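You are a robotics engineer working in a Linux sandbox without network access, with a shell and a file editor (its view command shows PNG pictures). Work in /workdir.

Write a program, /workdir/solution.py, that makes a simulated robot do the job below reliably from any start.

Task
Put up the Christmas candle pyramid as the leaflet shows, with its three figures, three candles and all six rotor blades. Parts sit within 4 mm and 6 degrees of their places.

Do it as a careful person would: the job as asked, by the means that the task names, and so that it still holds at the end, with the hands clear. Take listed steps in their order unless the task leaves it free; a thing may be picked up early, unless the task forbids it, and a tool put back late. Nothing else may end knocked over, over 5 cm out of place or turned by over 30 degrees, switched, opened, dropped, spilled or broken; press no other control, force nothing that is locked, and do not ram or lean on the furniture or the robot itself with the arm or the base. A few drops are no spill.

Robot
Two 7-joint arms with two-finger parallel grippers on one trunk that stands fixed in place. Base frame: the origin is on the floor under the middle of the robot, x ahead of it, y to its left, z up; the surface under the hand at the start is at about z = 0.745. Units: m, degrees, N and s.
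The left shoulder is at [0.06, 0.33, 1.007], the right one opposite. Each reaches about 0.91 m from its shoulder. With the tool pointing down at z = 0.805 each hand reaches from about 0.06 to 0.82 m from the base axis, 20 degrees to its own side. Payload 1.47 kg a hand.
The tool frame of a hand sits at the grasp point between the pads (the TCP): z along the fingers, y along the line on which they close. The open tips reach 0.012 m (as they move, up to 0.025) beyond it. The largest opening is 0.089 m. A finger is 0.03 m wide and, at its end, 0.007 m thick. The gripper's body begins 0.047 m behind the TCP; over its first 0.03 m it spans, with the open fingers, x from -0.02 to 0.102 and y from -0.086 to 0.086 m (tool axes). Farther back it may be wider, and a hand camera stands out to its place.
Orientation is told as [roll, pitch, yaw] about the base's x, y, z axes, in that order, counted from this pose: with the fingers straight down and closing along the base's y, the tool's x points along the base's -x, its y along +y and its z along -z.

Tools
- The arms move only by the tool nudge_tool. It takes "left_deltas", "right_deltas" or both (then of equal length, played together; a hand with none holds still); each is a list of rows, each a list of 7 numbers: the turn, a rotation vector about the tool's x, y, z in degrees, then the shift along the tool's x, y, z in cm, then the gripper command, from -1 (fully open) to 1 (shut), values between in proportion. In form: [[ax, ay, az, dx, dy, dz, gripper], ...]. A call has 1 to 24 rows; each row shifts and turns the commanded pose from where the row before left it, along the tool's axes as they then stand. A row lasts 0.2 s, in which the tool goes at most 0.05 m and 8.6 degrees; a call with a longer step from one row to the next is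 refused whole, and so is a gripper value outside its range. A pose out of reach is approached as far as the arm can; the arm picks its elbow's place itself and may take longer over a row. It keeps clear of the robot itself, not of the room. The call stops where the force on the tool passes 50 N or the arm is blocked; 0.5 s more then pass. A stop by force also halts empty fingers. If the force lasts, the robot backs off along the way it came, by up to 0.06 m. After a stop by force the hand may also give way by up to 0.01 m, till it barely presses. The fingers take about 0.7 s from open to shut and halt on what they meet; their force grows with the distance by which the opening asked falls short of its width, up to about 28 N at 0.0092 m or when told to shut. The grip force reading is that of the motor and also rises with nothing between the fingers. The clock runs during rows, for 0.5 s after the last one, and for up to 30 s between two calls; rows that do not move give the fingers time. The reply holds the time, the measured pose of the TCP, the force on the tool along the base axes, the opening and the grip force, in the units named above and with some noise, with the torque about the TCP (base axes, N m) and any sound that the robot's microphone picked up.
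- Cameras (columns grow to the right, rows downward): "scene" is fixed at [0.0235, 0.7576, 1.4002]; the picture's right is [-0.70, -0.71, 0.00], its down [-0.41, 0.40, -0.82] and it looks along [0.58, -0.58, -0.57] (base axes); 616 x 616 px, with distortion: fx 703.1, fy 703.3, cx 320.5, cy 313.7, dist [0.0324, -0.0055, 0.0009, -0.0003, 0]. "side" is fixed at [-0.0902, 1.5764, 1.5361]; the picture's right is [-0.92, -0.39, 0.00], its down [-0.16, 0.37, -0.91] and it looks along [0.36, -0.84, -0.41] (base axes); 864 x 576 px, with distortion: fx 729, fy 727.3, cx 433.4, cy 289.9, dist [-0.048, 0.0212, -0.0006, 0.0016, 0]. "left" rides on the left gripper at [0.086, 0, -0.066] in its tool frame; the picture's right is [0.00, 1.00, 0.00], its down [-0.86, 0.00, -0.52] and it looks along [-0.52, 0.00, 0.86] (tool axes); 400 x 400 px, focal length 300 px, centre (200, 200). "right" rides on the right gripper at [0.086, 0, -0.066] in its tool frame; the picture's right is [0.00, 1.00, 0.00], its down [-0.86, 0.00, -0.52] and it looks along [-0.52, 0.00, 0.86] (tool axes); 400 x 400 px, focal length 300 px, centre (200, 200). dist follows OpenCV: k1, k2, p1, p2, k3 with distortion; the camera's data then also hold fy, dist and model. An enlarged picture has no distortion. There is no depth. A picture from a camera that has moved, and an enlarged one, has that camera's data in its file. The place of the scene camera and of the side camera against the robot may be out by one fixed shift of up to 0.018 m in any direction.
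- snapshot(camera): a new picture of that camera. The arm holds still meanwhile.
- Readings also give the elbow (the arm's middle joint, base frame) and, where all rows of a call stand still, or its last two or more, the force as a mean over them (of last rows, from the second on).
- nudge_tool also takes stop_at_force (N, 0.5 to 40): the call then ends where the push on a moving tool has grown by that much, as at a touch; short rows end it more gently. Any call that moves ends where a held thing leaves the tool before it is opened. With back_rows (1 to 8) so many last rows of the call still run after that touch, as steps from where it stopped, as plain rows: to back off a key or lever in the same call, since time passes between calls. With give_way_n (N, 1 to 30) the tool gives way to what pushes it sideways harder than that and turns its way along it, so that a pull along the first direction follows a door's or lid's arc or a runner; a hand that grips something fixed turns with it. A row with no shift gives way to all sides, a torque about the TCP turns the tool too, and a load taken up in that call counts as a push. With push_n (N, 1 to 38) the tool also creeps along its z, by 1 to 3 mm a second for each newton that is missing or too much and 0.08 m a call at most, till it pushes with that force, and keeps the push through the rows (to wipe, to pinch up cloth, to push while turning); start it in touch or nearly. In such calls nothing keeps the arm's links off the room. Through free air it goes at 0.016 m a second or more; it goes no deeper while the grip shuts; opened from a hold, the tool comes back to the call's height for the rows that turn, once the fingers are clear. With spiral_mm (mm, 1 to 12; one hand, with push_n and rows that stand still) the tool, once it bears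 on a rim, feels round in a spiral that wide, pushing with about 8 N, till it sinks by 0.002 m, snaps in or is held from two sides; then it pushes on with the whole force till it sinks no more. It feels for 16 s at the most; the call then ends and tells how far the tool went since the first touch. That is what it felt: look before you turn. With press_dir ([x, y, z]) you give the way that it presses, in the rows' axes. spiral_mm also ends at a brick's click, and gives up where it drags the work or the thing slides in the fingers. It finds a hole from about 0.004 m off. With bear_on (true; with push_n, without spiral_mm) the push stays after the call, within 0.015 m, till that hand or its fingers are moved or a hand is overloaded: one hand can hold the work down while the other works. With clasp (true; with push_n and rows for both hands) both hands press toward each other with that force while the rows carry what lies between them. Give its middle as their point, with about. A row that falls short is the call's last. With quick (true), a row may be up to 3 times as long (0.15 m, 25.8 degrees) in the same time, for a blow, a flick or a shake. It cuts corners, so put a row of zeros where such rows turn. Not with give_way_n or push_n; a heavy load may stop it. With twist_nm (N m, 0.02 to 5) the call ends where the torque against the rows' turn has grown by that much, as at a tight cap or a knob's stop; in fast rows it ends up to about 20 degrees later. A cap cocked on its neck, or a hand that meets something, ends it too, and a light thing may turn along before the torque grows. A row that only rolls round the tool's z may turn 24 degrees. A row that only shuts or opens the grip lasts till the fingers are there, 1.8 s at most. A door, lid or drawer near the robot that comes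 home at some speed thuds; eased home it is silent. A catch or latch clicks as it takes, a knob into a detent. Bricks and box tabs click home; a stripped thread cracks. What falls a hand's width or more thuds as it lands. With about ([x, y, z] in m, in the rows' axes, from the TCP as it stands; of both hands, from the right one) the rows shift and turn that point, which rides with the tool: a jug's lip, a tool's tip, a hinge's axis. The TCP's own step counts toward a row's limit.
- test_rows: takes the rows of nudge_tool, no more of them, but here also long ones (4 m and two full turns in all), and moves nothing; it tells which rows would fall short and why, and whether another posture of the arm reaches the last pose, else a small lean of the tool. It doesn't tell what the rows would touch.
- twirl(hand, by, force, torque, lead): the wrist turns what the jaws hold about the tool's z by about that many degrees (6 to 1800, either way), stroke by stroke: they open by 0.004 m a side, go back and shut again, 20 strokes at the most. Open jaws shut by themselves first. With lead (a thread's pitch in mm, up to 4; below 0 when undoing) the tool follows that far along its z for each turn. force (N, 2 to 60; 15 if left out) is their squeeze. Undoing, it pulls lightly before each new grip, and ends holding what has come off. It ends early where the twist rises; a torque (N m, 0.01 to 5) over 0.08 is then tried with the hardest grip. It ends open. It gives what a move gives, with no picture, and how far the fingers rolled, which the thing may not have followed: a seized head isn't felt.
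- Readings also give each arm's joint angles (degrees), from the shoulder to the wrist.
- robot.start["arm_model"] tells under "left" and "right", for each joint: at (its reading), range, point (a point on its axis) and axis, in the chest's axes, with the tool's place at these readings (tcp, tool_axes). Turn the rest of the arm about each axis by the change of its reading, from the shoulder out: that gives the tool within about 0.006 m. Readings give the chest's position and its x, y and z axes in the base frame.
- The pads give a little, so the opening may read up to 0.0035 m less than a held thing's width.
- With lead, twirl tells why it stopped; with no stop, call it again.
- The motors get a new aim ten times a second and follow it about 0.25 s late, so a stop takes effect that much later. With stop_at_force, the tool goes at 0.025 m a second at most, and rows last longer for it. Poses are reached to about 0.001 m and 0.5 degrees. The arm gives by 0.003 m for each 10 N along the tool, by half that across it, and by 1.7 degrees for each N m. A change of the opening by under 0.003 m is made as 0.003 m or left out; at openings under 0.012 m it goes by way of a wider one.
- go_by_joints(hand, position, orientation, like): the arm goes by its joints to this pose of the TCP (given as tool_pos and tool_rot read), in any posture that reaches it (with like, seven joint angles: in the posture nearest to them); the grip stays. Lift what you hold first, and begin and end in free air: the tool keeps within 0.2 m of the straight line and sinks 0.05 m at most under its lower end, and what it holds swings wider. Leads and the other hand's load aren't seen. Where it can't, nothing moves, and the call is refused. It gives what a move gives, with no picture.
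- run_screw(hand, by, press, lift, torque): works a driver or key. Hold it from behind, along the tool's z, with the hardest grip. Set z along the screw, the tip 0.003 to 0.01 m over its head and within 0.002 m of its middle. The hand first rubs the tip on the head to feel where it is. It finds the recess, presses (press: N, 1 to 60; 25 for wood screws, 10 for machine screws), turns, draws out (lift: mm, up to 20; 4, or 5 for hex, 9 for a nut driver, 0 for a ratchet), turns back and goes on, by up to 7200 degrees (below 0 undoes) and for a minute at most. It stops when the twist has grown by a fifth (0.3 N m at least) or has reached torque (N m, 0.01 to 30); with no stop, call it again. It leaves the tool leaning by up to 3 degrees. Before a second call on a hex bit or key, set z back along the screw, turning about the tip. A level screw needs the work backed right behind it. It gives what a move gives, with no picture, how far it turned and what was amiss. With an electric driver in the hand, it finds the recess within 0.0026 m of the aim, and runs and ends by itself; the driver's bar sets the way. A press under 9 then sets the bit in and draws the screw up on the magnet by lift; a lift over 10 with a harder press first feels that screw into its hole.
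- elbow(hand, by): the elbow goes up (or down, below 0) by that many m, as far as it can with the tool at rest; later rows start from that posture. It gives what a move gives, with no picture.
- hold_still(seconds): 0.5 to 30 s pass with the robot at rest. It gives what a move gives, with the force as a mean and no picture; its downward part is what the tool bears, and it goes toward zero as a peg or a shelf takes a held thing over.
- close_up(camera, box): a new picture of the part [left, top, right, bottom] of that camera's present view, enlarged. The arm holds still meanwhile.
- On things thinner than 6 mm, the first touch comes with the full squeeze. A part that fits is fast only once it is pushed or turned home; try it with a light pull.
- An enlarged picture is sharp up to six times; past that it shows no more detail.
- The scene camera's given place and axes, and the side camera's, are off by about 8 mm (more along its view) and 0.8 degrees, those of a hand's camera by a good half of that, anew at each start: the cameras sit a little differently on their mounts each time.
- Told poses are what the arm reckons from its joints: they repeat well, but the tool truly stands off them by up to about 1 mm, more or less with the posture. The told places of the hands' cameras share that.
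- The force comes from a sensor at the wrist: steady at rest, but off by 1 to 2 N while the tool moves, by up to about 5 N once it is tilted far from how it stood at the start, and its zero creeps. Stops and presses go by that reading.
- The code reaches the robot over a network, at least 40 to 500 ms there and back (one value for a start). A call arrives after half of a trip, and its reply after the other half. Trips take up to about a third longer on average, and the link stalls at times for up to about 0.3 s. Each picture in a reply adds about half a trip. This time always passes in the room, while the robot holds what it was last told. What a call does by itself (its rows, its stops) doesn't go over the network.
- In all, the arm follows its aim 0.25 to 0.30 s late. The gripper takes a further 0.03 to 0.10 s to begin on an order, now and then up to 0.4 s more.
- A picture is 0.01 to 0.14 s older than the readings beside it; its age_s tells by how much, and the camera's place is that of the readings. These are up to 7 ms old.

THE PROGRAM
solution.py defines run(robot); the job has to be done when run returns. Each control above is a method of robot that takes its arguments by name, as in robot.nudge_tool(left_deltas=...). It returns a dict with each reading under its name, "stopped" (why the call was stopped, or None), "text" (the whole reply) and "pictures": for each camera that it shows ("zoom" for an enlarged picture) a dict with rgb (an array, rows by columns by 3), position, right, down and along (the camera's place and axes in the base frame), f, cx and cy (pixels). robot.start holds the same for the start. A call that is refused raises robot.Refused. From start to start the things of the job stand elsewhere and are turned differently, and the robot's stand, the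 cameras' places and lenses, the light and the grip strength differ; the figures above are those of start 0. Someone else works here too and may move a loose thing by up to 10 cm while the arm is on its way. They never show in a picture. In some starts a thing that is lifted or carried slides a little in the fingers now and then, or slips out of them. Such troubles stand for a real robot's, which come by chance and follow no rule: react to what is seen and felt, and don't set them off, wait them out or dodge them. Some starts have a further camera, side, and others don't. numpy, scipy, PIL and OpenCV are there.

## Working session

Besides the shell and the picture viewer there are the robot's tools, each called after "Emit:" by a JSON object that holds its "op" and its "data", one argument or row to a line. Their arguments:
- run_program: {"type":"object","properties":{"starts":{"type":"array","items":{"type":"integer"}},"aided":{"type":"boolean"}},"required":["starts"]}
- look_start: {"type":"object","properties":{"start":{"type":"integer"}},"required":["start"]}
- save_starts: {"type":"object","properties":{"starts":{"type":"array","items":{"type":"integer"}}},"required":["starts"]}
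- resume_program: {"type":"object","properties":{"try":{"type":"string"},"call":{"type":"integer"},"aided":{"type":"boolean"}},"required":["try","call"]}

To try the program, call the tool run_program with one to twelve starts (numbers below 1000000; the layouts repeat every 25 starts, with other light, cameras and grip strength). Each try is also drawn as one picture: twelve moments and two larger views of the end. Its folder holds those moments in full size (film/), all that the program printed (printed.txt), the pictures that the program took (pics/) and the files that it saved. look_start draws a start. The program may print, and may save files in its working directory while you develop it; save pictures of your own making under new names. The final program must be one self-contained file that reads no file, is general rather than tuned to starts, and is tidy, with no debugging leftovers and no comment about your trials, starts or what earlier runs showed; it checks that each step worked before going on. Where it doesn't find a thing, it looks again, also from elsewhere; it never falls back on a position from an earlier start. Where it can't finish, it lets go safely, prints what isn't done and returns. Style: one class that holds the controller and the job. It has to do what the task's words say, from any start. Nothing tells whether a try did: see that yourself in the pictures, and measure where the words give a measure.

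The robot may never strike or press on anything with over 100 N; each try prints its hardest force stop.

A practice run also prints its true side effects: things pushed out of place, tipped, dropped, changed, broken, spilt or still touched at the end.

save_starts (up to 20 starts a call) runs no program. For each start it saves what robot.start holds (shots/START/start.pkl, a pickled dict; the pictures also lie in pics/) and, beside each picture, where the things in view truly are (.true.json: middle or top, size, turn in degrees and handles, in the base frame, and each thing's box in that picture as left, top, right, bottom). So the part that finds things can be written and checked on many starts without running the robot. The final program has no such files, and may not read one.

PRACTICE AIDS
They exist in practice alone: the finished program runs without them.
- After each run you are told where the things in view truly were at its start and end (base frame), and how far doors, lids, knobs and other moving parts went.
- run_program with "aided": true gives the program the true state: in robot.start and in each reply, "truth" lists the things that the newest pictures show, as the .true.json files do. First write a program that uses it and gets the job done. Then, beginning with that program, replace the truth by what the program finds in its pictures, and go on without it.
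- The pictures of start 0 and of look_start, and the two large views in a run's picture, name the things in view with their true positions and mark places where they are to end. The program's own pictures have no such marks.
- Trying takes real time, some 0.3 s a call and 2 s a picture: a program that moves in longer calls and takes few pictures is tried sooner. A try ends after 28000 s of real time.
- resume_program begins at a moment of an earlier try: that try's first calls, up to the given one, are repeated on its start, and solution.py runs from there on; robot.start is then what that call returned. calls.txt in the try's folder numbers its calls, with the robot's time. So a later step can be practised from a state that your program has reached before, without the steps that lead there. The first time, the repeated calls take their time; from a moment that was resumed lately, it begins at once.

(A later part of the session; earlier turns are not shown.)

View /workdir/tmp/a.png

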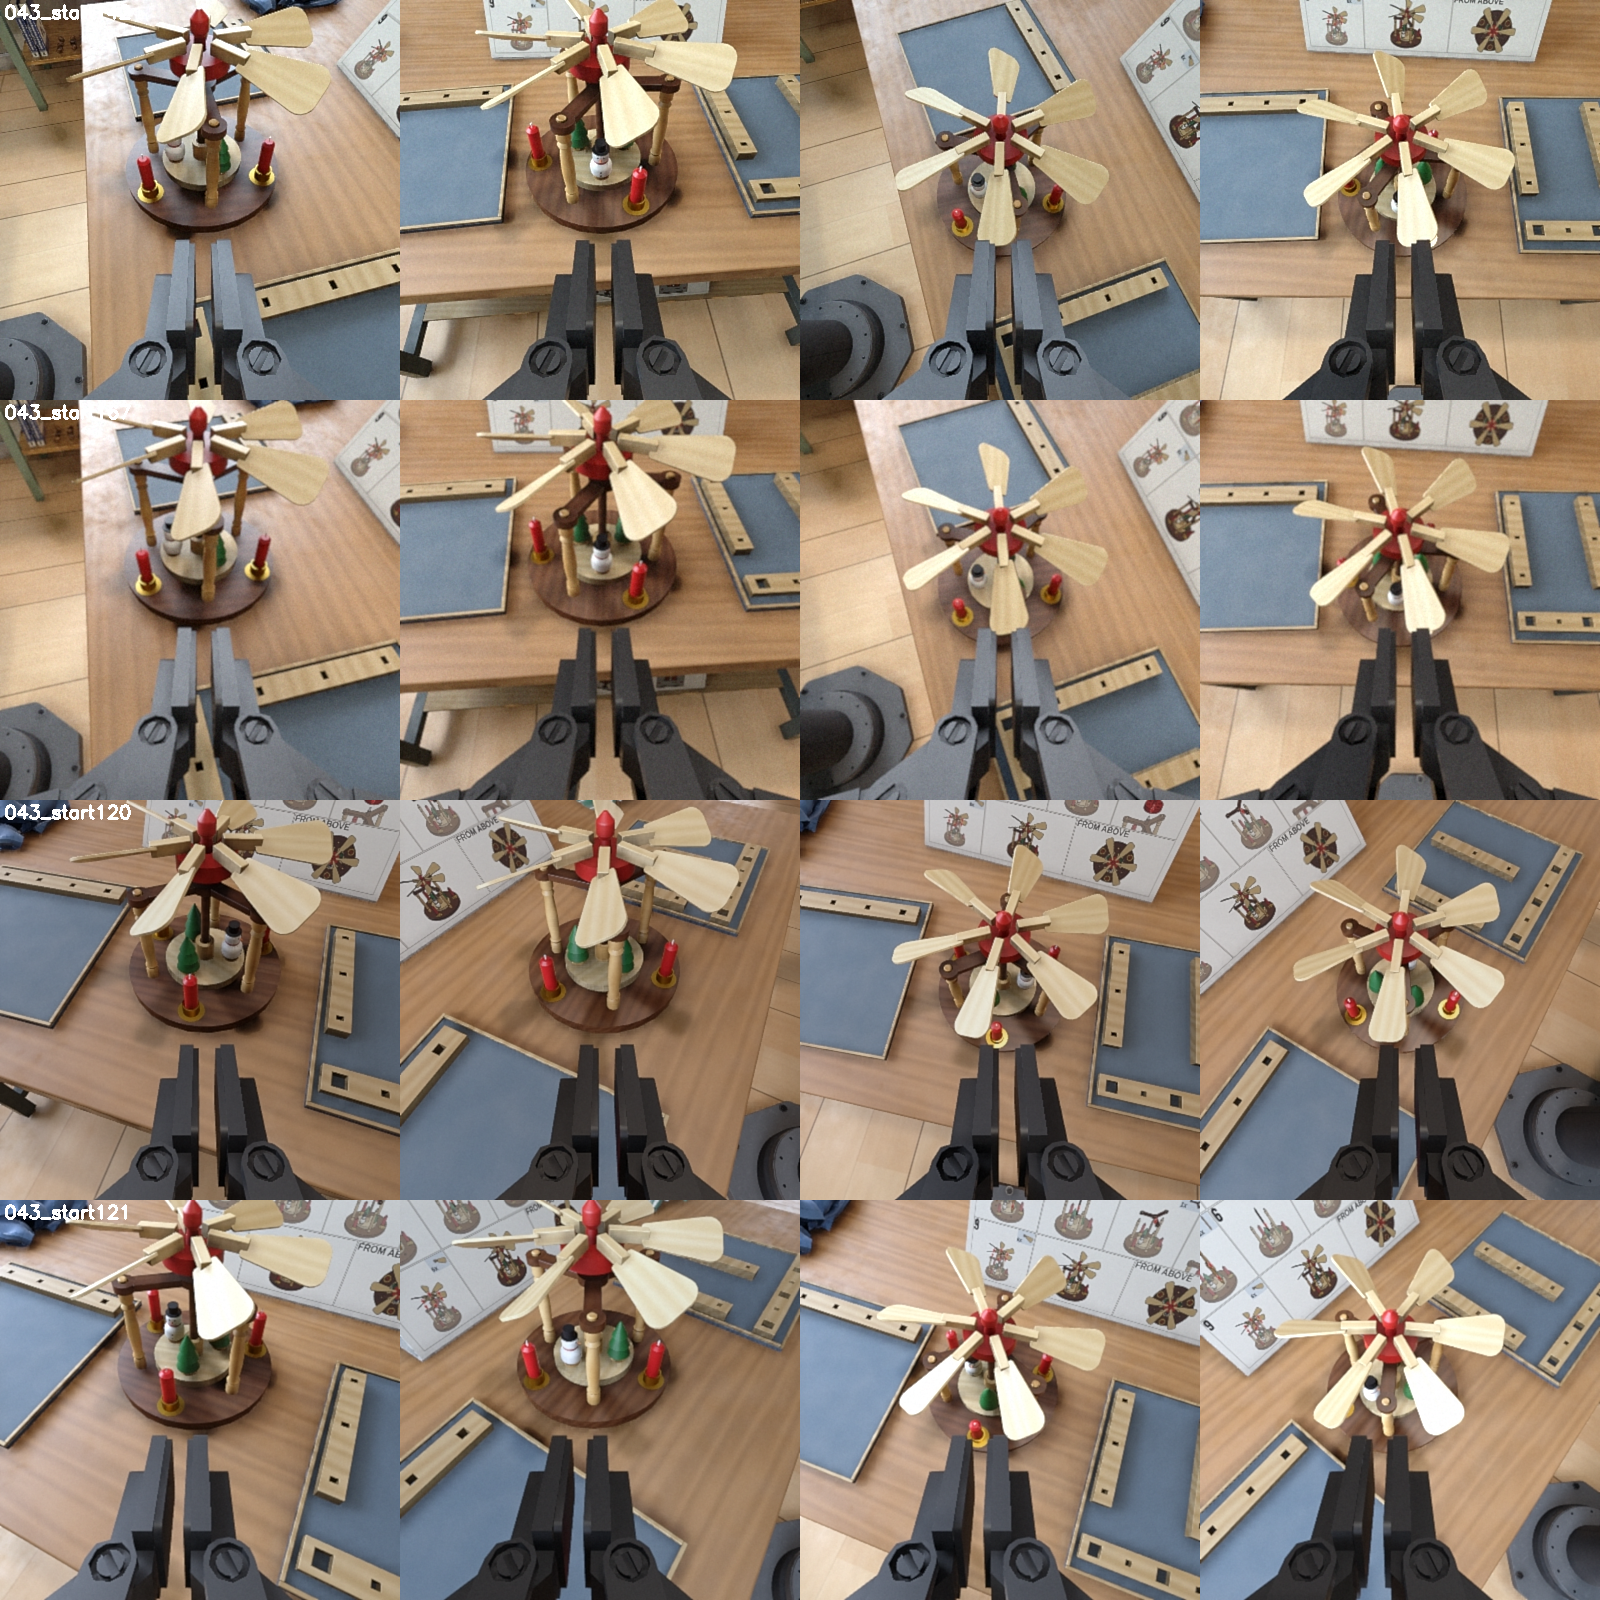

